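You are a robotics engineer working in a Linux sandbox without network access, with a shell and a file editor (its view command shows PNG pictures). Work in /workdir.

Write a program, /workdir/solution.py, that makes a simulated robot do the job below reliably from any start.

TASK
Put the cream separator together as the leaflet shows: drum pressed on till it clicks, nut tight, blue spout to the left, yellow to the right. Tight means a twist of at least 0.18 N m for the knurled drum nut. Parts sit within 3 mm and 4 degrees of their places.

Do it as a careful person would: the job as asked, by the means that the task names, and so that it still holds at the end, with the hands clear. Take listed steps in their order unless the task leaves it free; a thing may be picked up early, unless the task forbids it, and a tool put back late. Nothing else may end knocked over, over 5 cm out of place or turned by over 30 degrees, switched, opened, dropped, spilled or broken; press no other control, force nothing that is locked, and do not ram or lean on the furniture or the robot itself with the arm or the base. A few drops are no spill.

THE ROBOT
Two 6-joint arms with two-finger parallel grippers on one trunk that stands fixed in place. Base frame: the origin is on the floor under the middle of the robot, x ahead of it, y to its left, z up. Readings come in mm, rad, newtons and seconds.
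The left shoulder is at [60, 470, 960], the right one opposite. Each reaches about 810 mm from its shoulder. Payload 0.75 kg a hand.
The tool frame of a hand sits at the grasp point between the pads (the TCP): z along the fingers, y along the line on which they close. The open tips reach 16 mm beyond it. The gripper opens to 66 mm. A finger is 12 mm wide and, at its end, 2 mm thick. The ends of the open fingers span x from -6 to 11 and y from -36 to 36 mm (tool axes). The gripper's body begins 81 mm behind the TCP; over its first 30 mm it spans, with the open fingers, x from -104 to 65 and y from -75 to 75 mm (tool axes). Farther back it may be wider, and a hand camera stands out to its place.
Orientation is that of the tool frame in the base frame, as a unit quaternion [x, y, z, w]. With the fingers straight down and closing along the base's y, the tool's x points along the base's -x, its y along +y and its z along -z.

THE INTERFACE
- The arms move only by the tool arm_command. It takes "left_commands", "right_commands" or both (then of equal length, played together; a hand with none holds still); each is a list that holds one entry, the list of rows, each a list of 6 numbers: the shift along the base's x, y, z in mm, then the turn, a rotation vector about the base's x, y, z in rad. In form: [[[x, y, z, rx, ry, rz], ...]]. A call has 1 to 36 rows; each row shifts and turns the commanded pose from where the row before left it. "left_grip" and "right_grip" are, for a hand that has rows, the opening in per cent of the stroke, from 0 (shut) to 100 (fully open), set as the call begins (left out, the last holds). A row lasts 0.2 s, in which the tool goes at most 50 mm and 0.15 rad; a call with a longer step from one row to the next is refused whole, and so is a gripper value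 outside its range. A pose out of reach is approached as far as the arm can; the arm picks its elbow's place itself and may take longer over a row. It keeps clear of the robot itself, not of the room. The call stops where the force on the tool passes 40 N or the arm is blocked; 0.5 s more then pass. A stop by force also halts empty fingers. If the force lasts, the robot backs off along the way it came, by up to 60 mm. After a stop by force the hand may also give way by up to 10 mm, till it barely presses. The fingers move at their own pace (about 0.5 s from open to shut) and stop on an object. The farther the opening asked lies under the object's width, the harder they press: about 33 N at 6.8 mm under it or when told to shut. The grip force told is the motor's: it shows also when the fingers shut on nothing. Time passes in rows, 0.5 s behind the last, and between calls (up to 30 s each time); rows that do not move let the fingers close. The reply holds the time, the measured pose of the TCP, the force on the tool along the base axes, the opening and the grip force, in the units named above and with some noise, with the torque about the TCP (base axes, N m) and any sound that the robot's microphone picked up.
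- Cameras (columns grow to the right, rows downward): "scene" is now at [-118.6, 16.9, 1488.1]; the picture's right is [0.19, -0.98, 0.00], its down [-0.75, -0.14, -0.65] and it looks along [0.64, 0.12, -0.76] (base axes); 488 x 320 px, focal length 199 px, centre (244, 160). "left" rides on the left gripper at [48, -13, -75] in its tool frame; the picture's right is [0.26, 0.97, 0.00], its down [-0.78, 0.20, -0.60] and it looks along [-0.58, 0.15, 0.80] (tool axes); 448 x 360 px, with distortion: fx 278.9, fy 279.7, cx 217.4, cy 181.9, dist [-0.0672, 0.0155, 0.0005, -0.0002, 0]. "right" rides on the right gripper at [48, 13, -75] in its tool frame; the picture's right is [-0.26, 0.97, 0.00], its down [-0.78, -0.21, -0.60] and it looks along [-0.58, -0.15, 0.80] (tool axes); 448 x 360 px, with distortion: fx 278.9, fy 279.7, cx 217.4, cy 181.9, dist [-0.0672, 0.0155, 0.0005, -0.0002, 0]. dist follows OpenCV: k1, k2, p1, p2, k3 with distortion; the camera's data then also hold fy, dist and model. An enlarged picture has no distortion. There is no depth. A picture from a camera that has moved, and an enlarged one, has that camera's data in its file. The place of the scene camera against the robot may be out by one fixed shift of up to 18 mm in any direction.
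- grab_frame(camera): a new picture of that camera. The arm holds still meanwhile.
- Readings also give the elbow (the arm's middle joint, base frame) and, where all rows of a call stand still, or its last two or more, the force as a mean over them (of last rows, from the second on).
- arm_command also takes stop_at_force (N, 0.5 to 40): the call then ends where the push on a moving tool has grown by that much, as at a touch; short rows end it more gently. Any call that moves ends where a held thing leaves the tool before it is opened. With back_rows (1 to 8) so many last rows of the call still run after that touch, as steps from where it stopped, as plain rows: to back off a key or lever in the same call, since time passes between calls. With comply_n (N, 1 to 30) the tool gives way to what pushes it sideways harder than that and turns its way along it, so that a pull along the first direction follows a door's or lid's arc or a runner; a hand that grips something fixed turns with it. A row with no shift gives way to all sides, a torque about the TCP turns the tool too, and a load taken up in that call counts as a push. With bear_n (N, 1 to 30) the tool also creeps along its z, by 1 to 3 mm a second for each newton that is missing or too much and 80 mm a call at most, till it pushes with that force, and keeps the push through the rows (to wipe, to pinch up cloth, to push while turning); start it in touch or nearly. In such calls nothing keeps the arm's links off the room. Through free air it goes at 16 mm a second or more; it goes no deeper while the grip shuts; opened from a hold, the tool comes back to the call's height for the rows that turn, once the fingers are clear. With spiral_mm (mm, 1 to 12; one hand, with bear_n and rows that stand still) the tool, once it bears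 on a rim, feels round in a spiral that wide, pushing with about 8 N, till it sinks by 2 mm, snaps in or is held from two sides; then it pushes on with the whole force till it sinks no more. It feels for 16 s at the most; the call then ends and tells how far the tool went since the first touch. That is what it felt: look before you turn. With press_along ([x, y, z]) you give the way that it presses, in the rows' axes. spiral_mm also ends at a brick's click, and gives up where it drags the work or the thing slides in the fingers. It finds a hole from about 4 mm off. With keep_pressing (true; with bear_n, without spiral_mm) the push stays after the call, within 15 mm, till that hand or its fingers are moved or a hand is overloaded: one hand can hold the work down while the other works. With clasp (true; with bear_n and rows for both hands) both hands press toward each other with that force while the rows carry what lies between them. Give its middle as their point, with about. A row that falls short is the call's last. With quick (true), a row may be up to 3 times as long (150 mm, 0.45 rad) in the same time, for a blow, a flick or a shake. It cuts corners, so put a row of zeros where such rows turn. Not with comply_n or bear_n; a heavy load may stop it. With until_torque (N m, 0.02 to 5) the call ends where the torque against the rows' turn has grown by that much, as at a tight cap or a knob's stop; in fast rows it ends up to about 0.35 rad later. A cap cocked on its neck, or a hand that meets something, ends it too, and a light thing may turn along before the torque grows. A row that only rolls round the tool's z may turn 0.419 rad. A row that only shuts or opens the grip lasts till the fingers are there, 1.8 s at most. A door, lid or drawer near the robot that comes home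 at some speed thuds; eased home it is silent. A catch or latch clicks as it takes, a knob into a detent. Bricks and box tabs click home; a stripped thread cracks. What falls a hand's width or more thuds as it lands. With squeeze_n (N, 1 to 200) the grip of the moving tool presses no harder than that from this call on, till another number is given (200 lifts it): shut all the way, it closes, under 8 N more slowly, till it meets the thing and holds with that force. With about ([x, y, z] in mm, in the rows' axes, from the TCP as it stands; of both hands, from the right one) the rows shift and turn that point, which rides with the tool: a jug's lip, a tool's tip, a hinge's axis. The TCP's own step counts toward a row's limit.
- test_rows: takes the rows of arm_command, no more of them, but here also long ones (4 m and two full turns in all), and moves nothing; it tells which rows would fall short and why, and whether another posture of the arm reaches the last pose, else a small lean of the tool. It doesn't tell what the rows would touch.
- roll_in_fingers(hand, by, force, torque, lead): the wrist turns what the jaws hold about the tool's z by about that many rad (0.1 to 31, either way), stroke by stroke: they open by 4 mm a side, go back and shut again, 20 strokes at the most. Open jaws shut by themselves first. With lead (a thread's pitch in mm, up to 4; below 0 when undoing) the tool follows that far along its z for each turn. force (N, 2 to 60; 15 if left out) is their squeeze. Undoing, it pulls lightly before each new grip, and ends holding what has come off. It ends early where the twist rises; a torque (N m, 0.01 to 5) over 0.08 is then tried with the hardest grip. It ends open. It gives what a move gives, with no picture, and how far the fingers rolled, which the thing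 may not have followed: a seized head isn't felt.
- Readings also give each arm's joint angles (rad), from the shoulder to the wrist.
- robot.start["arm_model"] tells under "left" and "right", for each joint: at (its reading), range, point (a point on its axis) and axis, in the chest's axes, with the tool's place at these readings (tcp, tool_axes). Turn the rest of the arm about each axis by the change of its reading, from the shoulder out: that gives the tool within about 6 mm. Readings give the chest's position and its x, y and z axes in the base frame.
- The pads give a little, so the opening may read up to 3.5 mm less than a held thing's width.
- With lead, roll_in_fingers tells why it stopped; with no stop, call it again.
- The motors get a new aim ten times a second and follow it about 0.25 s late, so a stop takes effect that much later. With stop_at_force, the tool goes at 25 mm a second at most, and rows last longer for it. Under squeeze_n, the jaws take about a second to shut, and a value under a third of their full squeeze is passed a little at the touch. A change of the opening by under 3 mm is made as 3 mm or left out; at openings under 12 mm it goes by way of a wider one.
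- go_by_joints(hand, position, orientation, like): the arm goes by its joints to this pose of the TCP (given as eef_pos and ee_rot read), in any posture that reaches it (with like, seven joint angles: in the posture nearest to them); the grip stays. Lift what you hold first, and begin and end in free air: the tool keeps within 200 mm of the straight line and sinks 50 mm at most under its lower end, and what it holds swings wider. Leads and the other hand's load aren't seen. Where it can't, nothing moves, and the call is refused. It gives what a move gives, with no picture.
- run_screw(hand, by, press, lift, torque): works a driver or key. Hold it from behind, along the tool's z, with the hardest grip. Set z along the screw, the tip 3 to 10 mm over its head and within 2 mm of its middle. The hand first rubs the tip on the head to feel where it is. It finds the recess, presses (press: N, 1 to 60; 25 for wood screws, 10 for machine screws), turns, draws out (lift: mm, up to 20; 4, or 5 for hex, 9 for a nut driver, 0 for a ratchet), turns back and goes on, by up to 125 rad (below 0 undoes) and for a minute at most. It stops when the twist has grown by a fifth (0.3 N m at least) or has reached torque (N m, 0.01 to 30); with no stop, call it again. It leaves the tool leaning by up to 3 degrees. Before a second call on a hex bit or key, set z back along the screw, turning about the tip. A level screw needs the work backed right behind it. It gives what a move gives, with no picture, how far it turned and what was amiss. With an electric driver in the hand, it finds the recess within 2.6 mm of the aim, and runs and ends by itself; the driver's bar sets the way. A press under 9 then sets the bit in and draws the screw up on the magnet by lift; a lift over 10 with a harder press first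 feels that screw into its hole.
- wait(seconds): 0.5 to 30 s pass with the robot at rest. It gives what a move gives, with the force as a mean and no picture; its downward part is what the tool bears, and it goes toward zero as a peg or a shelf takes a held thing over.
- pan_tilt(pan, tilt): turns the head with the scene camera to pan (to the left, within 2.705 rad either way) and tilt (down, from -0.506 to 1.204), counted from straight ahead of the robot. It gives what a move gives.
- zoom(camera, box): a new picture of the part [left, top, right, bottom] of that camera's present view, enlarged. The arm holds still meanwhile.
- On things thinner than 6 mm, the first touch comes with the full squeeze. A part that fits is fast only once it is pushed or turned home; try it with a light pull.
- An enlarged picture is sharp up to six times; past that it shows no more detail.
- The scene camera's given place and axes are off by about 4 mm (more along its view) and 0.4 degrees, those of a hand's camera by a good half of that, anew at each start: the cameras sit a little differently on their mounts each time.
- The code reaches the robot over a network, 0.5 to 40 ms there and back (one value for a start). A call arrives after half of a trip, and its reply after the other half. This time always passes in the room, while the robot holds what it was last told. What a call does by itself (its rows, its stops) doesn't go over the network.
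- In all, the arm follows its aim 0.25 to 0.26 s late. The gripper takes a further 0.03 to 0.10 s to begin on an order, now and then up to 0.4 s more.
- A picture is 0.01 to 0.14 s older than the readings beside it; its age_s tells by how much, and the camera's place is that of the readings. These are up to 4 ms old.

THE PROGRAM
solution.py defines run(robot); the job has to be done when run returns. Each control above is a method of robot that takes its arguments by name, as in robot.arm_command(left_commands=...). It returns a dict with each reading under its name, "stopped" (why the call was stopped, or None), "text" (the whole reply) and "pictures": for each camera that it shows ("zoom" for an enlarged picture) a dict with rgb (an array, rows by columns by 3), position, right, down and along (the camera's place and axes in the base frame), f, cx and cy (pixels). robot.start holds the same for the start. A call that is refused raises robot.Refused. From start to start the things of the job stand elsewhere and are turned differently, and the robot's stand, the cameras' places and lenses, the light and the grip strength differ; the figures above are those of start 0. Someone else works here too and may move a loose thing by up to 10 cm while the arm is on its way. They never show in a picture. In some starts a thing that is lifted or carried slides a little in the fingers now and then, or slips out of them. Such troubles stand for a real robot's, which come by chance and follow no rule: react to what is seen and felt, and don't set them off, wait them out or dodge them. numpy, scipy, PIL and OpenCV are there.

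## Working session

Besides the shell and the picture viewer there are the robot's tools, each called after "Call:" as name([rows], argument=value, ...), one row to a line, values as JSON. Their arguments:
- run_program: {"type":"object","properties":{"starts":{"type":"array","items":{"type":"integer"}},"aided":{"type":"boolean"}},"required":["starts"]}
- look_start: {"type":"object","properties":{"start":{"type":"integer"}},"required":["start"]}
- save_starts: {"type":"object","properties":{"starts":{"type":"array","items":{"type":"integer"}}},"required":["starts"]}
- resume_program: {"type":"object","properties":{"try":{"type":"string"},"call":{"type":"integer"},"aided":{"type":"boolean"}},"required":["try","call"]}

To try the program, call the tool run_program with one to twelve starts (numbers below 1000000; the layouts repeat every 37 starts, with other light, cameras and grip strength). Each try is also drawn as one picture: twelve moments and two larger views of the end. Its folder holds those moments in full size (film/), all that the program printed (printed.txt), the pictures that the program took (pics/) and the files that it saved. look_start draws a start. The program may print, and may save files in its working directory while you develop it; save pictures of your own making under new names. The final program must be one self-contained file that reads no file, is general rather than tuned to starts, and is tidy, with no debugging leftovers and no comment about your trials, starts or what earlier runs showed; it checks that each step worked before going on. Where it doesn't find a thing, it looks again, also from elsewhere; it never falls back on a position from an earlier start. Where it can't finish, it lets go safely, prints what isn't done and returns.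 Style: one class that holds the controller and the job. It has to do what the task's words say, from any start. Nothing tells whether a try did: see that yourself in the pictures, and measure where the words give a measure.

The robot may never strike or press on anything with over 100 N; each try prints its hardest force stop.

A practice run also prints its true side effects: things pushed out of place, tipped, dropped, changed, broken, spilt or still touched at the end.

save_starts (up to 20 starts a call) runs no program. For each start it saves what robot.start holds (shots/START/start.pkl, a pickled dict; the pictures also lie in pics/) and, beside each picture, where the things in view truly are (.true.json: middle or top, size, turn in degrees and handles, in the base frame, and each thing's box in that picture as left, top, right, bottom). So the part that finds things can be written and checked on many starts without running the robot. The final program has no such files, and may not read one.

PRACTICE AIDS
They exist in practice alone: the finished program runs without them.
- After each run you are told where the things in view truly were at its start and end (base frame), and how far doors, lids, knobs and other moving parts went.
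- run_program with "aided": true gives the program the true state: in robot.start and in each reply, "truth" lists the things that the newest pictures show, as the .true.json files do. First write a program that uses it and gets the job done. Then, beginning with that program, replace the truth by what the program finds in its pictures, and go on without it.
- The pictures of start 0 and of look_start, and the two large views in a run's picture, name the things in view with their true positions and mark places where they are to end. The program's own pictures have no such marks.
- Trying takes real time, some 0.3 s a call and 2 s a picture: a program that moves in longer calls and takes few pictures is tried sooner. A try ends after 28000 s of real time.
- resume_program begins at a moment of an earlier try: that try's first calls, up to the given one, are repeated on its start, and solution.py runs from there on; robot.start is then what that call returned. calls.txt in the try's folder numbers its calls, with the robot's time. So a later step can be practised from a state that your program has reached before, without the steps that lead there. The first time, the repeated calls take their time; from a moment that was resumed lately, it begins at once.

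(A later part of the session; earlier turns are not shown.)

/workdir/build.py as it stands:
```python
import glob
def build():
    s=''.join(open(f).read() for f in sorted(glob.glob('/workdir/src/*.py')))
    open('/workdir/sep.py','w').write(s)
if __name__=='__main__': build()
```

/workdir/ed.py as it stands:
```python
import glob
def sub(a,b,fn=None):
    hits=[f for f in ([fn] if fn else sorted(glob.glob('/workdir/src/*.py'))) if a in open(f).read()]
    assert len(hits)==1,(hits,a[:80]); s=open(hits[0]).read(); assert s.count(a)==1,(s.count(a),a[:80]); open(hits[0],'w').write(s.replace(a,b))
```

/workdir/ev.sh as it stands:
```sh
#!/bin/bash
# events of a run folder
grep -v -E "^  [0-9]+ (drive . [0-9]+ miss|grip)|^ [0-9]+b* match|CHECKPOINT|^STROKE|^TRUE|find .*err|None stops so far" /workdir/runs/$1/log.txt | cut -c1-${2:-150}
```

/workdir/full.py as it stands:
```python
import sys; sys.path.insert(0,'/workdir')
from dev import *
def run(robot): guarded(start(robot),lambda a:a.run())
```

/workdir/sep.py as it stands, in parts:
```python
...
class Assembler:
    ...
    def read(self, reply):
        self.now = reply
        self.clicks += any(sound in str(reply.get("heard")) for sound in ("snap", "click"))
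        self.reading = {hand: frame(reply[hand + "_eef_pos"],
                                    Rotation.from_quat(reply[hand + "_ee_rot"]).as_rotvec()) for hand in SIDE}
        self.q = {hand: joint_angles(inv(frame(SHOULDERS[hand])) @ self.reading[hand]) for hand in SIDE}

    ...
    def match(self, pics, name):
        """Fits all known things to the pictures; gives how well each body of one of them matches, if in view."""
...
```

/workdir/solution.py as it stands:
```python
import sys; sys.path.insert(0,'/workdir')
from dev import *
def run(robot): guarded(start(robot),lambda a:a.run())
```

```bash
cd /workdir && cat > t53.py <<'E'
import glob,re,collections,numpy as np
E=collections.defaultdict(list); T=collections.defaultdict(list)
for d in sorted(glob.glob('runs/04[345]_*')):
    L=open(d+'/log.txt').read().split('\n'); last={}; got={}
    for l in L:
        m=re.match(r' \d+b* match (.+?) q.*\(([-\d. ]+) tilt.*err\[(.*)\]',l)
        if m: last[m.group(1)]=(np.array(m.group(2).split(),float),np.array(m.group(3).split(),float))
        m=re.match(r'TRANSFER (.+) True \[',l)
        if m: got[m.group(1)]=last[m.group(1)]
    for k,v in got.items(): E[k].append(v[1]); T[k].append(v[0])
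    for l in L[::-1]:
        if l.startswith('EST'):
            t=L[L.index(l)+1]; f=lambda s:{m[0]:np.array(m[1].split(),float) for m in re.findall(r'(\w\w\w)\[([-\d. ]+)\]',s)}
            a,b=f(l),f(t)
            for k in a:
                if k in b: E['end '+k].append(a[k]-b[k]); T['end '+k].append(a[k])
            break
np.set_printoptions(precision=2,suppress=True)
for k in E: print(k,len(E[k]),'err',np.mean(E[k],0),np.std(E[k],0),'est',np.mean(T[k],0),np.std(T[k],0))
E
python t53.py
```

```text
drum 36 err [ 0.11 -0.06  0.36] [0.12 0.07 0.11] est [  0.08  -0.05 106.86] [0.13 0.06 0.11]
cone 36 err [ 0.09 -0.11  0.44] [0.38 0.3  0.17] est [  0.03  -0.09 122.44] [0.37 0.3  0.17]
cover 35 err [ 0.1  -0.11  0.56] [0.33 0.3  0.14] est [  0.17  -0.05 118.5 ] [0.28 0.33 0.14]
nut 35 err [ 0.23 -0.1  -0.05] [0.26 0.14 0.14] est [  0.2   -0.07 172.95] [0.25 0.14 0.14]
blue spout 33 err [ 0.19 -0.14 -0.12] [0.44 0.64 0.18] est [  0.05   0.05 111.8 ] [0.56 0.53 0.15]
yellow spout 33 err [ 0.19 -0.1  -0.09] [0.52 0.34 0.14] est [ -0.03  -0.08 137.75] [0.51 0.56 0.15]
chamber 33 err [ 0.36 -0.11 -0.44] [0.52 0.4  0.22] est [  0.05   0.02 163.52] [0.5  0.57 0.21]
float 32 err [0.4  0.01 0.75] [0.53 0.43 0.16] est [ -0.15   0.2  180.22] [1.04 0.72 0.17]
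bowl 32 err [ 0.3  -0.06  0.12] [0.57 0.44 0.21] est [ -0.04   0.04 200.12] [0.64 0.7  0.21]
stopper 31 err [ 0.47 -0.31 -0.03] [0.67 0.54 0.32] est [ -0.1   -0.01 207.87] [0.9  0.95 0.32]
end blu 31 err [ 0.36 -0.53] [2.02 0.58] est [-0.05 -0.08] [0.68 0.49]
end yel 31 err [ 0.2  -0.14] [0.53 0.4 ] est [-0.09  0.03] [0.64 0.76]
end cha 31 err [ 0.33 -0.26] [0.46 0.4 ] est [-0.16 -0.03] [0.76 0.85]
end flo 31 err [ 0.52 -0.06] [1.17 0.9 ] est [0.2 0. ] [1.21 1.1 ]
end bow 31 err [ 0.26 -0.  ] [0.49 0.37] est [0.01 0.06] [0.83 0.7 ]
end sto 31 err [ 0.71 -0.27] [0.76 0.57] est [0.22 0.09] [0.92 0.66]
```

```bash
cd /workdir && cat > e52.py <<'E'
from ed import sub
sub('''OFF_AXIS = {"bowl": 1.4, "stopper": 3.0}        # the stopper has no play in the bowl, so that has to be well centred
''','''# How far from the motor's axis a part may be set down, if not 2 mm: some can't be corrected by themselves later.
OFF_AXIS = {"float": 1.4, "bowl": 1.4, "stopper": 3.0}
''')
E
PYTHONPATH=. python e52.py && python build.py && cp full.py solution.py && python -c "import dev"
```

```text
(no output)
```

Call:
run_program(starts=[117,136,122,131,116,127,107,130,118,112,128,140], aided=true)

```text
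start 117: the program ran to its end; ended at 1264 s after 1159 calls; force stops 0; side effects: none; picture: runs/046_start117/film.png
truly, at the start (base frame, mm): dividing cone middle [378.0, -103.0, 775.0], turned -45.0 degrees; drum cover middle [418.0, -211.0, 780.0], turned -139.0 degrees; skim milk spout middle [605.0, -315.0, 774.0], turned 0.0 degrees; cream spout middle [440.0, -362.0, 774.0], turned 180.0 degrees; float chamber middle [388.0, 145.0, 779.0], turned 16.0 degrees; milk float middle [470.0, 269.0, 769.0], turned 169.0 degrees; separator bowl middle [643.0, 236.0, 800.0], turned 79.0 degrees; milk stopper middle [675.0, 61.0, 810.0], turned 139.0 degrees; separator drum middle [377.0, -18.0, 792.0], turned 96.0 degrees; knurled drum nut middle [490.0, -200.0, 764.0], turned -90.0 degrees; separator motor middle [565.0, -75.0, 820.0], turned -90.0 degrees; dairy board middle [515.0, -75.0, 764.0], turned -90.0 degrees
truly, at the end (base frame, mm): skim milk spout middle [565.0, -35.0, 886.0], turned -180.0 degrees; cream spout middle [566.0, -108.0, 912.0], turned 1.0 degrees; float chamber middle [565.0, -75.0, 943.0], turned 4.0 degrees; separator bowl middle [564.0, -75.0, 1000.0], turned -2.0 degrees; milk stopper middle [565.0, -75.0, 1018.0], turned -91.0 degrees; scrap tray middle [485.0, 595.0, 764.0], turned -90.0 degrees; brass thumb nut middle [390.0, 730.0, 758.0], turned -90.0 degrees
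The separator is put together.

start 136: the program ran to its end; ended at 1259 s after 1129 calls; force stops 0; side effects: none; picture: runs/046_start136/film.png
truly, at the start (base frame, mm): dividing cone middle [350.0, -162.0, 775.0], turned -90.0 degrees; drum cover middle [350.0, -248.0, 780.0], turned -90.0 degrees; skim milk spout middle [555.0, -365.0, 774.0], turned 0.0 degrees; cream spout middle [351.0, -416.0, 774.0], turned -20.0 degrees; float chamber middle [370.0, 47.0, 779.0], turned -90.0 degrees; milk float middle [321.0, 171.0, 769.0], turned 133.0 degrees; separator bowl middle [530.0, 173.0, 800.0], turned -90.0 degrees; milk stopper middle [483.0, 43.0, 767.0], turned -94.0 degrees; separator drum middle [350.0, -75.0, 792.0], turned -90.0 degrees; knurled drum nut middle [440.0, -250.0, 764.0], turned -90.0 degrees; separator motor middle [515.0, -125.0, 820.0], turned -90.0 degrees; dairy board middle [465.0, -125.0, 764.0], turned -90.0 degrees
truly, at the end (base frame, mm): skim milk spout middle [515.0, -84.0, 886.0], turned -179.0 degrees; cream spout middle [515.0, -158.0, 912.0], turned 0.0 degrees; float chamber middle [515.0, -125.0, 943.0], turned -122.0 degrees; separator bowl middle [514.0, -125.0, 1000.0], turned -89.0 degrees; milk stopper middle [514.0, -124.0, 1018.0], turned 87.0 degrees; scrap tray middle [435.0, 545.0, 764.0], turned -90.0 degrees; brass thumb nut middle [340.0, 680.0, 758.0], turned -90.0 degrees; roller guard middle [340.0, 768.0, 754.0], turned -90.0 degrees
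The separator is put together.

start 122: the program ran to its end; ended at 1187 s after 1065 calls; force stops 0; side effects: none; picture: runs/046_start122/film.png
truly, at the start (base frame, mm): dividing cone middle [350.0, -62.0, 775.0], turned -90.0 degrees; drum cover middle [326.0, -159.0, 780.0], turned 119.0 degrees; skim milk spout middle [555.0, -265.0, 774.0], turned 0.0 degrees; cream spout middle [371.0, -291.0, 774.0], turned -89.0 degrees; float chamber middle [370.0, 147.0, 779.0], turned -90.0 degrees; milk float middle [291.0, 283.0, 767.0], turned -103.0 degrees; separator bowl middle [530.0, 273.0, 800.0], turned -90.0 degrees; milk stopper middle [602.0, 89.0, 810.0], turned 44.0 degrees; separator drum middle [350.0, 25.0, 792.0], turned -90.0 degrees; knurled drum nut middle [440.0, -150.0, 764.0], turned -90.0 degrees; separator motor middle [515.0, -25.0, 820.0], turned -90.0 degrees; dairy board middle [465.0, -25.0, 764.0], turned -90.0 degrees
truly, at the end (base frame, mm): skim milk spout middle [515.0, 13.0, 886.0], turned 180.0 degrees; cream spout middle [515.0, -61.0, 912.0], turned 1.0 degrees; float chamber middle [516.0, -28.0, 943.0], turned -107.0 degrees; separator bowl middle [516.0, -27.0, 1000.0], turned -76.0 degrees; milk stopper middle [516.0, -27.0, 1018.0], turned 91.0 degrees; scrap tray middle [435.0, 645.0, 764.0], turned -90.0 degrees; brass thumb nut middle [340.0, 780.0, 758.0], turned -90.0 degrees
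The separator is put together.

start 131: the program ran to its end; ended at 1429 s after 1348 calls; force stops 0; side effects: none; picture: runs/046_start131/film.png
truly, at the start (base frame, mm): dividing cone middle [388.0, -87.0, 773.0], turned -153.0 degrees; drum cover middle [457.0, -187.0, 780.0], turned 80.0 degrees; skim milk spout middle [655.0, -265.0, 774.0], turned 0.0 degrees; cream spout middle [424.0, -334.0, 774.0], turned 7.0 degrees; float chamber middle [470.0, 147.0, 779.0], turned -90.0 degrees; milk float middle [426.0, 321.0, 769.0], turned -22.0 degrees; separator bowl middle [630.0, 273.0, 800.0], turned -90.0 degrees; milk stopper middle [628.0, 158.0, 810.0], turned -179.0 degrees; separator drum middle [457.0, 36.0, 792.0], turned 20.0 degrees; knurled drum nut middle [560.0, -217.0, 764.0], turned -24.0 degrees; dairy board middle [565.0, -25.0, 764.0], turned -90.0 degrees; separator motor middle [615.0, -25.0, 820.0], turned -90.0 degrees
truly, at the end (base frame, mm): skim milk spout middle [615.0, 12.0, 886.0], turned 178.0 degrees; cream spout middle [614.0, -61.0, 912.0], turned 0.0 degrees; float chamber middle [616.0, -27.0, 943.0], turned -109.0 degrees; separator bowl middle [615.0, -27.0, 1000.0], turned -107.0 degrees; milk stopper middle [615.0, -26.0, 1018.0], turned 87.0 degrees
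The separator is put together.

start 116: the program ran to its end; ended at 1231 s after 1138 calls; force stops 0; side effects: none; picture: runs/046_start116/film.png
truly, at the start (base frame, mm): dividing cone middle [400.0, -162.0, 775.0], turned -90.0 degrees; drum cover middle [363.0, -247.0, 780.0], turned -135.0 degrees; skim milk spout middle [605.0, -365.0, 774.0], turned 0.0 degrees; cream spout middle [422.0, -440.0, 774.0], turned 133.0 degrees; float chamber middle [373.0, 84.0, 779.0], turned 149.0 degrees; milk float middle [421.0, 237.0, 769.0], turned 118.0 degrees; separator bowl middle [580.0, 173.0, 800.0], turned -90.0 degrees; milk stopper middle [672.0, 0.0, 810.0], turned -107.0 degrees; separator drum middle [378.0, -65.0, 792.0], turned 26.0 degrees; knurled drum nut middle [490.0, -250.0, 764.0], turned -90.0 degrees; separator motor middle [565.0, -125.0, 820.0], turned -90.0 degrees; dairy board middle [515.0, -125.0, 764.0], turned -90.0 degrees
truly, at the end (base frame, mm): skim milk spout middle [565.0, -85.0, 886.0], turned -180.0 degrees; cream spout middle [566.0, -159.0, 912.0], turned 1.0 degrees; float chamber middle [566.0, -125.0, 943.0], turned 129.0 degrees; separator bowl middle [566.0, -125.0, 1000.0], turned -90.0 degrees; milk stopper middle [566.0, -124.0, 1018.0], turned -91.0 degrees; brass thumb nut middle [390.0, 680.0, 758.0], turned -90.0 degrees; scrap tray middle [485.0, 545.0, 764.0], turned -90.0 degrees; roller guard middle [390.0, 768.0, 754.0], turned -90.0 degrees
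The separator is put together.

start 127: the program ran to its end; ended at 1430 s after 1176 calls; force stops 3, the hardest at 46 N; side effects: none; picture: runs/046_start127/film.png
truly, at the start (base frame, mm): dividing cone middle [421.0, -62.0, 775.0], turned -130.0 degrees; drum cover middle [553.0, -59.0, 780.0], turned 96.0 degrees; skim milk spout middle [598.0, -216.0, 774.0], turned -2.0 degrees; cream spout middle [440.0, -212.0, 774.0], turned 180.0 degrees; float chamber middle [420.0, 247.0, 779.0], turned -90.0 degrees; milk float middle [429.0, 349.0, 769.0], turned 164.0 degrees; separator bowl middle [585.0, 387.0, 800.0], turned -180.0 degrees; milk stopper middle [670.0, -4.0, 810.0], turned -107.0 degrees; separator drum middle [362.0, 116.0, 792.0], turned -158.0 degrees; knurled drum nut middle [490.0, -50.0, 764.0], turned -90.0 degrees; separator motor middle [565.0, 75.0, 820.0], turned -90.0 degrees; dairy board middle [515.0, 75.0, 764.0], turned -90.0 degrees
truly, at the end (base frame, mm): drum cover middle [566.0, 77.0, 898.0], turned 135.0 degrees; skim milk spout middle [381.0, -70.0, 774.0], turned -7.0 degrees; cream spout middle [437.0, -173.0, 782.0], turned 77.0 degrees; float chamber middle [421.0, 248.0, 779.0], turned -90.0 degrees; milk float middle [430.0, 350.0, 769.0], turned 164.0 degrees; separator bowl middle [586.0, 388.0, 800.0], turned -180.0 degrees; milk stopper middle [368.0, 64.0, 765.0], turned 90.0 degrees; separator drum middle [566.0, 77.0, 899.0], turned 173.0 degrees; knurled drum nut middle [566.0, 77.0, 926.0], turned -156.0 degrees
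Not done: the yellow spout could not be seated. Still loose: yellow spout, chamber, float, bowl, stopper.

start 107: the program ran to its end; ended at 1400 s after 1253 calls; force stops 0; side effects: none; picture: runs/046_start107/film.png
truly, at the start (base frame, mm): dividing cone middle [344.0, -100.0, 774.0], turned 112.0 degrees; drum cover middle [468.0, -207.0, 780.0], turned -31.0 degrees; skim milk spout middle [605.0, -315.0, 774.0], turned 0.0 degrees; cream spout middle [440.0, -362.0, 774.0], turned -180.0 degrees; float chamber middle [374.0, 153.0, 779.0], turned 15.0 degrees; milk float middle [422.0, 288.0, 769.0], turned -79.0 degrees; separator bowl middle [580.0, 223.0, 800.0], turned -90.0 degrees; milk stopper middle [689.0, 53.0, 802.0], turned 56.0 degrees; separator drum middle [363.0, -13.0, 792.0], turned -143.0 degrees; knurled drum nut middle [549.0, -183.0, 764.0], turned -72.0 degrees; separator motor middle [565.0, -75.0, 820.0], turned -90.0 degrees; dairy board middle [515.0, -75.0, 764.0], turned -90.0 degrees
truly, at the end (base frame, mm): skim milk spout middle [565.0, -38.0, 886.0], turned -179.0 degrees; cream spout middle [565.0, -112.0, 912.0], turned 1.0 degrees; float chamber middle [565.0, -79.0, 943.0], turned -15.0 degrees; separator bowl middle [566.0, -79.0, 1000.0], turned -130.0 degrees; milk stopper middle [496.0, 47.0, 767.0], turned -53.0 degrees; scrap tray middle [485.0, 595.0, 764.0], turned -90.0 degrees; brass thumb nut middle [390.0, 730.0, 758.0], turned -90.0 degrees
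Not done: no hand can bring the stopper to its place. Still loose: stopper.

start 130: the program ran to its end; ended at 1254 s after 811 calls; force stops 0; side effects: sep cream on the floor; picture: runs/046_start130/film.png
truly, at the start (base frame, mm): dividing cone middle [508.0, 207.0, 775.0], turned 49.0 degrees; drum cover middle [363.0, -40.0, 780.0], turned -98.0 degrees; skim milk spout middle [593.0, -159.0, 774.0], turned -172.0 degrees; cream spout middle [440.0, -212.0, 774.0], turned 180.0 degrees; float chamber middle [385.0, 230.0, 779.0], turned -91.0 degrees; milk float middle [447.0, 463.0, 769.0], turned -93.0 degrees; separator bowl middle [580.0, 373.0, 800.0], turned -90.0 degrees; milk stopper middle [661.0, 227.0, 810.0], turned -27.0 degrees; separator drum middle [351.0, 91.0, 792.0], turned 9.0 degrees; knurled drum nut middle [468.0, -57.0, 764.0], turned 108.0 degrees; separator motor middle [565.0, 75.0, 820.0], turned -90.0 degrees; dairy board middle [515.0, 75.0, 764.0], turned -90.0 degrees
truly, at the end (base frame, mm): 
Not done: the yellow spout was not found. Still loose: yellow spout, chamber, float, bowl, stopper.

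start 118: the program ran to its end; ended at 1253 s after 1140 calls; force stops 0; side effects: none; picture: runs/046_start118/film.png
truly, at the start (base frame, mm): dividing cone middle [392.0, -173.0, 775.0], turned 88.0 degrees; drum cover middle [400.0, -248.0, 780.0], turned -90.0 degrees; skim milk spout middle [605.0, -365.0, 774.0], turned 0.0 degrees; cream spout middle [409.0, -394.0, 774.0], turned 102.0 degrees; float chamber middle [410.0, 72.0, 779.0], turned 85.0 degrees; milk float middle [441.0, 245.0, 769.0], turned 87.0 degrees; separator bowl middle [580.0, 173.0, 800.0], turned -90.0 degrees; milk stopper middle [597.0, -11.0, 810.0], turned -38.0 degrees; separator drum middle [339.0, -73.0, 791.0], turned 113.0 degrees; knurled drum nut middle [490.0, -250.0, 764.0], turned -90.0 degrees; separator motor middle [565.0, -125.0, 820.0], turned -90.0 degrees; dairy board middle [515.0, -125.0, 764.0], turned -90.0 degrees
truly, at the end (base frame, mm): skim milk spout middle [565.0, -85.0, 886.0], turned -180.0 degrees; cream spout middle [566.0, -158.0, 912.0], turned 0.0 degrees; float chamber middle [566.0, -125.0, 943.0], turned 64.0 degrees; separator bowl middle [565.0, -126.0, 1000.0], turned -88.0 degrees; milk stopper middle [565.0, -125.0, 1018.0], turned -90.0 degrees; brass thumb nut middle [390.0, 680.0, 758.0], turned -90.0 degrees; scrap tray middle [485.0, 545.0, 764.0], turned -90.0 degrees; roller guard middle [390.0, 768.0, 754.0], turned -90.0 degrees
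The separator is put together.

start 112: the program ran to its end; ended at 1437 s after 1270 calls; force stops 2, the hardest at 40 N; side effects: none; picture: runs/046_start112/film.png
truly, at the start (base frame, mm): dividing cone middle [350.0, -162.0, 775.0], turned -90.0 degrees; drum cover middle [371.0, -281.0, 780.0], turned -5.0 degrees; skim milk spout middle [555.0, -365.0, 774.0], turned 0.0 degrees; cream spout middle [351.0, -446.0, 774.0], turned -38.0 degrees; float chamber middle [370.0, 47.0, 779.0], turned -90.0 degrees; milk float middle [348.0, 199.0, 769.0], turned -57.0 degrees; separator bowl middle [627.0, 154.0, 800.0], turned 161.0 degrees; milk stopper middle [502.0, -28.0, 774.0], turned 36.0 degrees; separator drum middle [350.0, -75.0, 792.0], turned -90.0 degrees; knurled drum nut middle [440.0, -250.0, 764.0], turned -90.0 degrees; separator motor middle [515.0, -125.0, 820.0], turned -90.0 degrees; dairy board middle [465.0, -125.0, 764.0], turned -90.0 degrees; cream separator leaflet middle [806.0, -434.0, 883.0], turned -104.0 degrees
truly, at the end (base frame, mm): skim milk spout middle [517.0, -88.0, 886.0], turned 180.0 degrees; cream spout middle [516.0, -161.0, 912.0], turned 0.0 degrees; float chamber middle [515.0, -127.0, 943.0], turned -111.0 degrees; separator bowl middle [515.0, -128.0, 1000.0], turned 124.0 degrees; milk stopper middle [514.0, -128.0, 1018.0], turned 90.0 degrees; scrap tray middle [435.0, 545.0, 764.0], turned -90.0 degrees; brass thumb nut middle [340.0, 680.0, 758.0], turned -90.0 degrees; roller guard middle [340.0, 768.0, 754.0], turned -90.0 degrees
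The separator is put together.

start 128: the program ran to its end; ended at 1464 s after 1310 calls; force stops 0; side effects: none; picture: runs/046_start128/film.png
truly, at the start (base frame, mm): dividing cone middle [350.0, 38.0, 775.0], turned -90.0 degrees; drum cover middle [350.0, -48.0, 780.0], turned -90.0 degrees; skim milk spout middle [555.0, -165.0, 774.0], turned 0.0 degrees; cream spout middle [362.0, -193.0, 774.0], turned -65.0 degrees; float chamber middle [361.0, 299.0, 779.0], turned -164.0 degrees; milk float middle [351.0, 415.0, 769.0], turned 95.0 degrees; separator bowl middle [625.0, 361.0, 800.0], turned -90.0 degrees; milk stopper middle [704.0, 273.0, 759.0], turned -68.0 degrees; separator drum middle [312.0, 134.0, 792.0], turned -84.0 degrees; knurled drum nut middle [454.0, -36.0, 764.0], turned -112.0 degrees; separator motor middle [515.0, 75.0, 820.0], turned -90.0 degrees; dairy board middle [465.0, 75.0, 764.0], turned -90.0 degrees
truly, at the end (base frame, mm): skim milk spout middle [515.0, 117.0, 886.0], turned 180.0 degrees; cream spout middle [516.0, 43.0, 912.0], turned 0.0 degrees; float chamber middle [516.0, 77.0, 943.0], turned -112.0 degrees; separator bowl middle [516.0, 77.0, 1000.0], turned -106.0 degrees; milk stopper middle [516.0, 77.0, 1018.0], turned -96.0 degrees; scrap tray middle [435.0, 745.0, 764.0], turned -90.0 degrees
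The separator is put together.

start 140: the program ran to its end; ended at 1183 s after 1113 calls; force stops 0; side effects: none; picture: runs/046_start140/film.png
truly, at the start (base frame, mm): dividing cone middle [300.0, -112.0, 775.0], turned -90.0 degrees; drum cover middle [300.0, -198.0, 780.0], turned -90.0 degrees; skim milk spout middle [505.0, -315.0, 774.0], turned 0.0 degrees; cream spout middle [340.0, -362.0, 774.0], turned 180.0 degrees; float chamber middle [320.0, 97.0, 779.0], turned -90.0 degrees; milk float middle [313.0, 307.0, 769.0], turned -76.0 degrees; separator bowl middle [480.0, 223.0, 800.0], turned -90.0 degrees; milk stopper middle [575.0, 98.0, 810.0], turned 16.0 degrees; separator drum middle [300.0, -25.0, 792.0], turned -90.0 degrees; knurled drum nut middle [364.0, -218.0, 764.0], turned -177.0 degrees; separator motor middle [465.0, -75.0, 820.0], turned -90.0 degrees; dairy board middle [415.0, -75.0, 764.0], turned -90.0 degrees
truly, at the end (base frame, mm): skim milk spout middle [463.0, -36.0, 886.0], turned 180.0 degrees; cream spout middle [464.0, -110.0, 912.0], turned 0.0 degrees; float chamber middle [464.0, -76.0, 943.0], turned -125.0 degrees; separator bowl middle [464.0, -75.0, 1000.0], turned -31.0 degrees; milk stopper middle [463.0, -76.0, 1018.0], turned 90.0 degrees; scrap tray middle [385.0, 595.0, 764.0], turned -90.0 degrees; brass thumb nut middle [290.0, 730.0, 758.0], turned -90.0 degrees
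The separator is put together.
```

```bash
cd /workdir && ./ev.sh 046_start130 170 | head -60; echo; ./ev.sh 046_start127 170 | head -70
```

```text
 10 find leaflet 6.1 2s (205.5 -275.3 -5.4 tilt 29.6 5.8 yaw 10.1) 
PLAN stopper left w12 tilt 60->60 final True cost 9.7 2.2s
PLAN drum left w14 tilt 31->30 final True cost 1.0 0.2s
   !72 arm_command None heard: snap
 72 PRESS True
TRANSFER drum True [0.12 0.43 0.11 0.  ]
PLAN cone left w22 tilt 30->30 final True cost 1.0 0.1s
TRANSFER cone True [0.4  0.5  0.19 0.  ]
PLAN cover left w35 tilt 30->30 final True cost 0.7 0.1s
TRANSFER cover True [0.49 0.57 0.25 0.  ]
PLAN nut left w29 tilt 30->30 final True cost 0.4 0.1s
TRANSFER nut True [0.09 0.29 0.57 0.  ]
 238 BEAR_DOWN None
HEADING -0.4
PLAN stopper left w12 tilt 65->65 final True cost 10.1 0.4s
PLAN blue spout right w3 tilt 7->8 final False cost 8.5 0.6s
TRANSFER blue spout True 
PLAN blue spout left w3 tilt 30->30 final True cost 0.4 0.1s
TRANSFER blue spout True [0.31 0.37 0.32 0.09]
PLAN yellow spout right w50 tilt 0->0 final False cost 8.9 0.9s
TRANSFER yellow spout True 
PLAN yellow spout left w50 tilt 30->30 final True cost 0.6 0.1s
   !722 arm_command stopped in row 8 (left hand): the held thing left the tool; the commanded pose is now the measured one heard: thud | stopped in row 8 (left hand): the
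  722 drive l 23 FAILED miss [-120.3 -95.2 -18.2|-0.2 0.2 -23.2] F [1 0 1] w0.0 
 722 TRAVEL False
 722 BRING False
TRANSFER yellow spout False 
 736 ASTRAY ['yellow spout'] []
 743 ASTRAY ['yellow spout'] []
 743 find yellow spout 0.0 2s  
 748 find yellow spout 0.0 2s  
 752 find yellow spout 0.0 4s  
 755 find yellow spout 0.0 3s  
 758 find yellow spout 0.0 3s  
 761 find yellow spout 0.0 3s  
 764 find yellow spout 0.0 2s  
 767 find yellow spout 0.0 4s  
 770 find yellow spout 0.0 3s  
 773 find yellow spout 0.0 3s  
 774 SEARCH_FOR False
 785 find yellow spout 0.0 2s  
 789 find yellow spout 0.0 4s  
 792 find yellow spout 0.0 3s  
 795 find yellow spout 0.0 2s  
 798 find yellow spout 0.0 3s  
 801 find yellow spout 0.0 2s  
 804 find yellow spout 0.0 3s  
 807 find yellow spout 0.0 3s  
 810 find yellow spout 0.0 3s  
 811 SEARCH_FOR False
END calls 811 real 2753s sim 1251s cpu 248s {'arm_command': (487, 2203), 'grab_frame': (73, 41), 'pan_tilt': (1, 1), 'wait': (9, 8), 'zoom': (241, 116)}

 10 find leaflet 5.5 0s (218.9 -276.0 -6.8 tilt 30.2 -3.0 yaw -6.2) 
PLAN stopper None
PLAN stopper right w12 tilt 65->65 final False cost 19.9 7.8s
TRANSFER stopper True 
PLAN drum left w14 tilt 30->30 final True cost 1.1 0.1s
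   !106 arm_command None heard: snap
 106 PRESS True
TRANSFER drum True [0.19 0.45 0.15 0.  ]
PLAN cone left w22 tilt 30->30 final True cost 0.7 0.1s
TRANSFER cone True [0.46 0.61 0.51 0.  ]
PLAN cover right w35 tilt 60->60 final True cost 4.1 0.1s
TRANSFER cover True [0.71 0.48 0.48 0.  ]
PLAN nut right w29 tilt 53->52 final True cost 3.4 0.1s
TRANSFER nut True [0.16 0.49 0.64 0.  ]
 293 BEAR_DOWN None
HEADING -0.3
PLAN stopper left w44 tilt 55->55 final True cost 2.6 0.3s
PLAN blue spout None
 646 find blue spout 0.0 0s  
PLAN blue spout right w3 tilt 15->15 final False cost 10.2 0.6s
 669 SETTLE False
 671 SETTLE False
 673 SETTLE False
 675 ALIGN False
 675 BRING False
 677 PUT_BACK None
TRANSFER blue spout False 
 688 ASTRAY ['blue spout'] []
 695 ASTRAY ['blue spout'] []
PLAN blue spout right w3 tilt 0->0 final False cost 10.1 0.6s
TRANSFER blue spout True 
 723 ASTRAY ['yellow spout'] [('yel', np.float64(0.24), 261), ('yel', np.float64(0.42), 37)]
 730 ASTRAY ['yellow spout'] [('yel', np.float64(0.25), 261), ('yel', np.float64(0.41), 37)]
PLAN blue spout left w3 tilt 38->38 final True cost 2.8 0.1s
TRANSFER blue spout True [1.27 0.27 0.14 0.27]
PLAN yellow spout right w50 tilt 0->0 final False cost 9.3 0.8s
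TRANSFER yellow spout True 
PLAN yellow spout left w50 tilt 30->30 final True cost 1.0 0.1s
   !831 arm_command stopped in row 16 (left hand): the held thing left the tool; the commanded pose is now the measured one stopped in row 16 (left hand): the held thing 
  831 drive l 20 FAILED miss [-0.2 -2.0 45.2|-0.2 0.1 -1.3] F [-9  7 -4] w0.0 
 831 TRAVEL False
 831 BRING False
TRANSFER yellow spout False [ 0.3  26.25  0.33  0.66]
 845 ASTRAY ['stopper'] [('sto', np.float64(0.0), 49), ('sto', np.float64(0.16), 28)]
 852 ASTRAY ['stopper'] [('sto', np.float64(0.01), 49), ('sto', np.float64(0.19), 28)]
PLAN yellow spout left w3 tilt 37->38 final True cost 1.7 0.1s
 867 LIFT 0.0
 870 PUT_BACK None
TRANSFER yellow spout 0.0 
PLAN yellow spout left w3 tilt 37->38 final False cost 12.5 1.4s
 895 LIFT 0.0
 898 PUT_BACK None
TRANSFER yellow spout 0.0 
PLAN yellow spout left w3 tilt 37->38 final False cost 11.9 1.5s
TRANSFER yellow spout True 
PLAN yellow spout left w50 tilt 38->38 final True cost 2.1 0.1s
 951 APPROACH False
TRANSFER yellow spout False 
 957 ASTRAY ['yellow spout'] []
 964 ASTRAY ['yellow spout'] []
PLAN yellow spout right w3 tilt 15->15 final False cost 10.0 0.8s
 983 SETTLE False
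 991 SETTLE False
 999 SETTLE False
   !1002 arm_command stopped in row 4 (right hand): the force on the tool passed its limit at 46 N (the readings are from after the stop); the commanded pose is now the m
  1002 drive r 4 FAILED miss [2.9 3.7 13.6|1.6 1.5 -1.6] F [-1 -2  3] w4.4 
 1002 SETTLE False
 1004 ALIGN False
 1004 BRING False
  route right False 0.4s
```

```bash
cd /workdir && sed -i 's/04\[345\]/046/' t47.py && OMP_NUM_THREADS=1 python t47.py | tr -d "'"; ./ev.sh 046_start107 170 | tail -32;  for d in runs/046_*; do echo $d; grep -E "^(EST|TRU )" $d/log.txt | tail -2 | cut -c1-200; done
```

```text
046_start107 L33 r n 34 arc 85 q2 0.81>1.20 q4 1.19>0.74 endz -1.2 max 5.4 fail 0 left 0 hend 163.0 (564.0, -75.0, -90) (566.0, -78.0, -90)
046_start112 L1 r n 32 arc 100 q2 0.94>1.51 q4 1.42>0.68 endz 1.6 max 4.8 fail 0 left 0 hend 162.7 (515.0, -126.0, -90) (517.0, -128.0, -90)
046_start116 L5 r n 34 arc 80 q2 0.74>1.44 q4 1.42>0.52 endz -0.2 max 3.8 fail 0 left 0 hend 162.8 (565.0, -125.0, -90) (565.0, -126.0, -90)
046_start117 L6 r n 31 arc 95 q2 0.78>1.06 q4 1.21>0.92 endz 2.2 max 11.8 fail 1 left 1 hend 162.8 (564.0, -75.0, -90) (565.0, -76.0, -90)
046_start118 L7 r n 29 arc 90 q2 0.77>1.35 q4 1.38>0.69 endz 0.9 max 2.6 fail 0 left 1 hend 162.9 (565.0, -125.0, -90) (565.0, -125.0, -90)
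046_start122 L11 r n 28 arc 100 q2 0.80>0.86 q4 1.22>1.16 endz 0.2 max 4.1 fail 0 left 2 hend 162.4 (514.0, -25.0, -90) (515.0, -27.0, -90)
046_start127 L16 l n 29 arc 100 q2 1.07>0.90 q4 0.98>1.15 endz 0.5 max 2.6 fail 0 left 2 hend 162.7 (565.0, 75.0, -90) (566.0, 76.0, -90)
046_start128 L17 l n 28 arc 100 q2 1.20>0.80 q4 0.94>1.38 endz -0.1 max 2.1 fail 0 left 1 hend 162.8 (515.0, 76.0, -90) (515.0, 76.0, -90)
046_start130 L19 l n 30 arc 90 q2 1.24>0.86 q4 0.75>1.18 endz -1.2 max 0.3 fail 0 left 1 hend 162.9 (565.0, 76.0, -90) (566.0, 76.0, -90)
046_start131 L20 r n 42 arc 60 q2 0.83>0.81 q4 0.74>0.75 endz 2.1 max 3.4 fail 0 left 0 hend 162.7 (615.0, -25.0, -90) (615.0, -27.0, -91)
046_start136 L25 r n 30 arc 100 q2 0.92>1.53 q4 1.44>0.65 endz -1.9 max 1.4 fail 0 left 0 hend 162.5 (515.0, -125.0, -90) (515.0, -125.0, -90)
046_start140 L29 r n 28 arc 100 q2 1.17>1.25 q4 1.16>1.07 endz 0.6 max 2.7 fail 0 left 0 hend 162.8 (464.0, -75.0, -90) (464.0, -77.0, -90)
PLAN blue spout right w3 tilt 23->23 final True cost 0.7 0.0s
TRANSFER blue spout True [0.3  0.18 0.24 0.07]
PLAN yellow spout right w50 tilt 30->30 final True cost 1.6 0.1s
TRANSFER yellow spout True [1.07 0.27 0.02 0.37]
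PLAN chamber right w3 tilt 37->38 final True cost 0.7 0.1s
TRANSFER chamber True [0.86 1.06 0.67 0.  ]
PLAN float left w43 tilt 53->52 final True cost 7.8 0.1s
TRANSFER float True [2.38 0.1  0.28 0.  ]
PLAN float right w43 tilt 30->30 final True cost 0.4 0.1s
TRANSFER float True [2.27 0.26 0.37 0.  ]
PLAN float right w43 tilt 30->30 final True cost 0.4 0.1s
TRANSFER float True [0.51 0.29 0.52 0.  ]
PLAN bowl left w4 tilt 0->0 final False cost 8.5 0.4s
TRANSFER bowl True 
PLAN bowl right w4 tilt 30->30 final True cost 0.5 0.1s
TRANSFER bowl True [0.46 0.3  0.18 0.  ]
PLAN stopper left w44 tilt 50->50 final False cost 14.3 1.9s
TRANSFER stopper False 
 1143 ASTRAY ['stopper'] []
 1151 ASTRAY ['stopper'] []
PLAN stopper left w9 tilt 16->15 final False cost 19.5 3.4s
TRANSFER stopper True 
PLAN stopper left w9 tilt 16->15 final False cost 19.0 2.6s
TRANSFER stopper True 
PLAN stopper right w44 tilt 27->65 final True cost 4.2 0.4s
 1229 APPROACH False
TRANSFER stopper False 
 1235 ASTRAY ['stopper'] []
 1243 ASTRAY ['stopper'] []
PLAN stopper None
PLAN stopper None
END calls 1253 real 2987s sim 1395s cpu 138s {'wait': (18, 25), 'arm_command': (701, 2524), 'grab_frame': (60, 26), 'pan_tilt': (1, 1), 'zoom': (473, 176)}
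runs/046_start107
runs/046_start112
EST blu[-0.4 -0.4]179.7 yel[-1.  -0.4]0.3 cha[-1.7  0.3] flo[-0.7 -1.2] bow[-1.4 -0. ] sto[-1.5 -0.1]90.2
TRU blu[0. 0.]180/886 yel[-1.  0.]0/912 cha[-2.  1.]-111/943 flo[-1. -1.]30/949 bow[-2.  0.]124/1000 sto[-3.  0.]90/1018 motor [517.0, -128.0] -90.0
runs/046_start116
EST blu[-0.  -0.5]-179.7 yel[ 0.4 -0.5]0.2 cha[0.4 0.3] flo[1.3 0.9] bow[0.6 0.3] sto[0.  0.9]89.6
TRU blu[-1.  1.]-180/886 yel[0. 0.]1/912 cha[0. 1.]129/943 flo[0. 2.]48/949 bow[0. 1.]-90/1000 sto[0. 2.]-91/1018 motor [566.0, -126.0] -90.0
runs/046_start117
EST blu[0.4 0.1]-180.0 yel[0.9 0.4]0.5 cha[0.1 0.3] flo[ 1.  -1.1] bow[-0.8  0.4] sto[-0.4  0.2]-90.1
TRU blu[0. 1.]-180/886 yel[1. 1.]1/912 cha[0. 1.]4/943 flo[ 1. -1.]30/949 bow[-1.  1.]-2/1000 sto[0. 1.]-91/1018 motor [565.0, -76.0] -90.0
runs/046_start118
EST blu[ 0.3 -0.1]-179.9 yel[ 0.6 -0.1]-0.4 cha[ 0.4 -0.2] flo[ 0.  -1.8] bow[ 0.1 -0.2] sto[-0.1  0.4]90.0
TRU blu[0. 0.]-180/886 yel[1. 0.]0/912 cha[1. 0.]64/943 flo[ 0. -2.]51/949 bow[ 0. -1.]-88/1000 sto[0. 0.]-90/1018 motor [565.0, -125.0] -90.0
runs/046_start122
EST blu[-0.4 -1.2]179.7 yel[-0.2 -1.2]0.5 cha[ 1.2 -0.7] flo[ 1.5 -0.4] bow[0.9 0.1] sto[ 1.  -0.6]91.6
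TRU blu[0. 0.]180/886 yel[ 0. -1.]1/912 cha[ 1. -1.]-107/943 flo[1. 0.]-123/949 bow[1. 0.]-76/1000 sto[1. 0.]91/1018 motor [515.0, -27.0] -90.0
runs/046_start127
runs/046_start128
EST blu[0.  0.4]179.9 yel[ 0.7 -0. ]-0.2 cha[ 0.8 -0. ] flo[0.1 1.3] bow[1. 1.] sto[1.8 0.5]83.7
TRU blu[0. 1.]180/886 yel[1. 0.]0/912 cha[1. 1.]-112/943 flo[0. 1.]131/949 bow[1. 1.]-106/1000 sto[1. 1.]-96/1018 motor [515.0, 76.0] -90.0
runs/046_start130
runs/046_start131
EST blu[-0.2 -0.4]178.5 yel[-0.1 -0.4]-0.4 cha[1.1 0.6] flo[2.1 1.8] bow[0.1 0.6] sto[0.2 1.1]88.2
TRU blu[ 0. -1.]178/886 yel[-1. -1.]0/912 cha[1. 0.]-109/943 flo[2. 2.]-170/949 bow[0. 0.]-107/1000 sto[0. 1.]87/1018 motor [615.0, -27.0] -91.0
runs/046_start136
EST blu[-0.2 -0. ]-179.4 yel[0.1 0.1]0.3 cha[ 0.7 -0.1] flo[-0.4 -1.4] bow[ 0.1 -0.2] sto[ 1.2 -0. ]88.0
TRU blu[0. 1.]-179/886 yel[0. 0.]0/912 cha[0. 0.]-122/943 flo[-1. -1.]112/949 bow[-1.  0.]-89/1000 sto[-1.  1.]87/1018 motor [515.0, -125.0] -90.0
runs/046_start140
EST blu[-0.6 -0.2]179.9 yel[ 0.3 -1.1]-0.2 cha[0.1 0.1] flo[-1.1 -0.3] bow[-0.3  1.1] sto[-0.4  0.8]90.6
TRU blu[-1.  1.]180/886 yel[0. 0.]0/912 cha[0. 1.]-125/943 flo[-1.  0.]146/949 bow[0. 2.]-31/1000 sto[-1.  1.]90/1018 motor [464.0, -77.0] -90.0
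```

```bash
cd /workdir && for d in runs/04[0-6]_*; do awk -v d=$d '/^PLAN/{p=$0} /^CHECKPOINT tighten/{t=1} /^HEADING/{t=0} /held thing left/&&!t{print d, p, $1, $5, $6, (/thud/?"thud":"")}' $d/log.txt; done | cut -c6-150; sed -n '/CHECKPOINT yel/,/TRAVEL False/p' runs/046_start130/log.txt | tail -22 | cut -c1-190
```

```text
041_start66 PLAN bowl left w4 tilt 45->45 final True cost 2.1 0.1s !658 row 6 
043_start83 PLAN cover left w35 tilt 38->38 final True cost 1.2 0.0s !167 row 8 
044_start91 PLAN cone left w22 tilt 22->23 final True cost 0.3 0.1s !95 row 3 
045_start85 PLAN float right w43 tilt 30->30 final True cost 0.5 0.1s !821 row 10 thud
046_start118 PLAN cover right w35 tilt 23->23 final True cost 0.9 0.1s !186 row 6 
046_start122 PLAN cover left w35 tilt 37->38 final True cost 1.0 0.1s !164 row 6 
046_start122 PLAN bowl left w4 tilt 38->38 final True cost 1.6 0.1s !891 row 6 
046_start127 PLAN yellow spout left w50 tilt 30->30 final True cost 1.0 0.1s !831 row 16 
046_start127 PLAN yellow spout right w50 tilt 36->23 final False cost 10.4 0.7s !1107 row 6 
046_start128 PLAN bowl left w4 tilt 23->23 final True cost 0.3 0.1s !865 row 9 
046_start130 PLAN yellow spout left w50 tilt 30->30 final True cost 0.6 0.1s !722 row 8 thud
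 0699 match yellow spout q0.82/0.87 S:yel89/240,yel87/47 R:yel76/275 (-167.9 -120.7 0.7 tilt -0.2 0.1 yaw -29.9) err[-0.4 -1.2  0.7] tt0
TRANSFER yellow spout True 
TRUE yellow spout [-167.5 -119.5   -0. ] yaw -30.0 tilt 0 foot [ 0. 32.] motor [566.0, 76.0, 820.0] -90.0
PLAN yellow spout left w50 tilt 30->30 final True cost 0.6 0.1s
CHECKPOINT yel705 call 706
  707 drive r 3 miss [-3.2 1.5 0.2|-0.0 0.3 0.3] F [2 0 2] w64.6 
  708 grip l 65 -> 64.6 f0.0
  709 drive l 3 miss [0.9 -0.7 -1.3|0.0 -0.2 0.3] F [-4  5  1] w64.6 
 0710 match yellow spout q0.75 L:yel75/344 (-167.8 -120.6 0.6 tilt -0.2 0.1 yaw -29.9) err[-0.2 -1.2  0.6] tt0
  711 drive l 4 miss [1.7 0.5 -0.6|-0.1 -0.1 0.1] F [-3  5  2] w64.6 
 0712 match yellow spout q0.74 L:yel74/322 (-167.6 -120.7 0.5 tilt -0.2 0.1 yaw -29.9) err[-0.1 -1.3  0.6] tt0
  713 drive l 2 miss [1.1 -0.6 0.1|-0.0 -0.1 0.1] F [-4  6  2] w64.6 
 0714 match yellow spout q0.74 L:yel74/318 (-167.8 -120.5 0.5 tilt -0.2 0.2 yaw -29.9) err[-0.3 -1.1  0.6] tt0
  715 drive l 1 miss [1.6 -0.4 -0.7|0.1 -0.2 0.2] F [ 6 -7 -2] w64.6 
  716 drive l 1 miss [1.1 0.7 -1.4|0.1 -0.2 0.2] F [ 5 -6 -3] w64.6 
  717 drive l 1 miss [-0.1 0.5 -1.3|0.3 0.2 0.1] F [ 0  0 -3] w64.6 
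  719 grip l 0 -> 48.6 f33.4
  720 drive l 2 miss [-1.9 1.2 -5.1|0.6 0.4 -0.3] F [ 0  0 -4] w48.6 
 0721 match yellow spout q0.80 L:yel80/281 (-170.5 -119.1 10.0 tilt 0.2 -0.2 yaw -30.5) err[-1.2 -0.5  1. ] tt1
   !722 arm_command stopped in row 8 (left hand): the held thing left the tool; the commanded pose is now the measured one heard: thud | stopped in row 8 (left hand): the held thing left the
  722 drive l 23 FAILED miss [-120.3 -95.2 -18.2|-0.2 0.2 -23.2] F [1 0 1] w0.0 
 722 TRAVEL False
```

View /workdir/runs/046_start130/film.png

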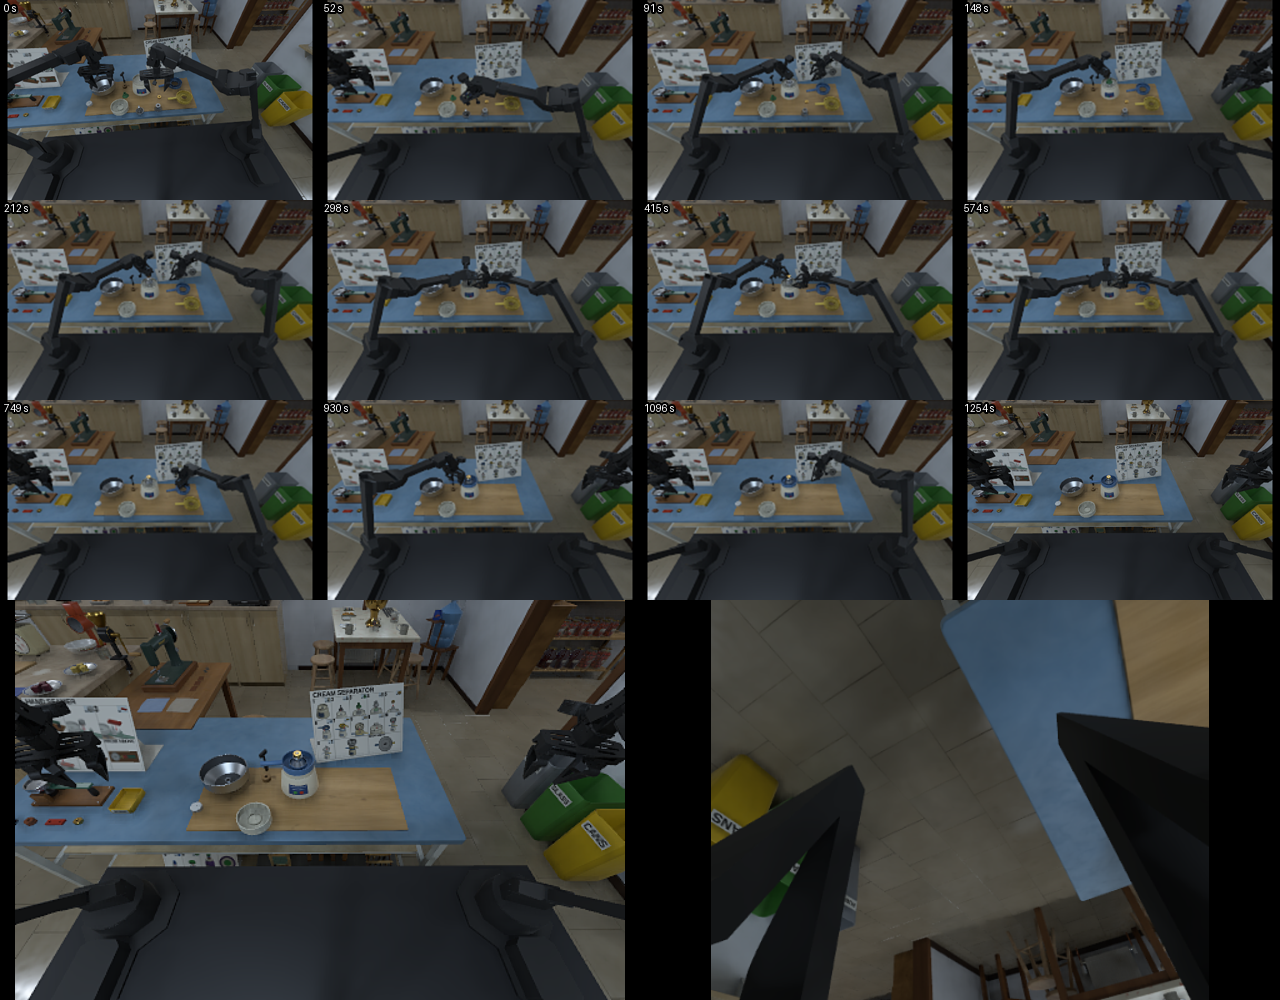

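```bash
cd /workdir && sed -n '/^  830 /,/^PLAN yellow spout left w3 tilt 37->38 final False cost 11.9/p' runs/046_start127/log.txt | cut -c1-200; ./ev.sh 046_start127 150 | tail -n +71
```

```text
 1004 TRAVEL False
 1007 PUT_BACK None
TRANSFER yellow spout False 
 1018 ASTRAY ['yellow spout'] []
 1025 ASTRAY ['yellow spout'] []
PLAN yellow spout right w3 tilt 19->8 final False cost 10.7 0.7s
 1046 SETTLE False
 1054 SETTLE False
   !1059 arm_command stopped in row 3 (right hand): the force on the tool passed its limit at 40 N (the readings are from after the stop); the command
  1059 drive r 3 FAILED miss [5.1 0.3 12.7|1.0 -0.9 -0.5] F [-4 -3  2] w2.0 
 1059 SETTLE False
 1067 SETTLE False
 1069 ALIGN False
 1069 BRING False
 1072 PUT_BACK None
TRANSFER yellow spout False 
 1083 ASTRAY ['stopper'] [('sto', np.float64(0.2), 52), ('sto', np.float64(0.23), 28)]
 1090 ASTRAY ['stopper'] [('sto', np.float64(0.2), 52), ('sto', np.float64(0.24), 28)]
PLAN yellow spout right w50 tilt 36->23 final False cost 10.4 0.7s
   !1107 arm_command stopped in row 6 (right hand): the held thing left the tool; the commanded pose is now the measured one stopped in row 6 (right h
  1107 drive r 12 FAILED miss [-33.7 -91.8 20.3|4.8 7.8 68.1] F [0 1 1] w0.0 
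 1107 TRAVEL False
 1107 BRING False
TRANSFER yellow spout False 
 1116 ASTRAY ['yellow spout'] []
 1123 ASTRAY ['yellow spout'] []
PLAN yellow spout right w3 tilt 25->15 final False cost 10.7 0.7s
 1142 SETTLE False
   !1157 arm_command stopped in row 4 (right hand): the force on the tool passed its limit at 41 N (the readings are from after the stop); the command
  1157 drive r 3 FAILED miss [2.8 4.5 20.0|0.9 -2.0 -0.2] F [-1 -1  2] w3.1 
 1157 SETTLE False
 1165 SETTLE False
 1167 ALIGN False
 1167 BRING False
  route right False 0.1s
 1167 TRAVEL False
 1170 PUT_BACK None
TRANSFER yellow spout False 
END calls 1176 real 2989s sim 1427s cpu 203s {'grab_frame': (118, 52), 'zoom': (352, 126), 'pan_tilt': (1, 1), 'wait': (19, 69), 'arm_command': (686, 
```

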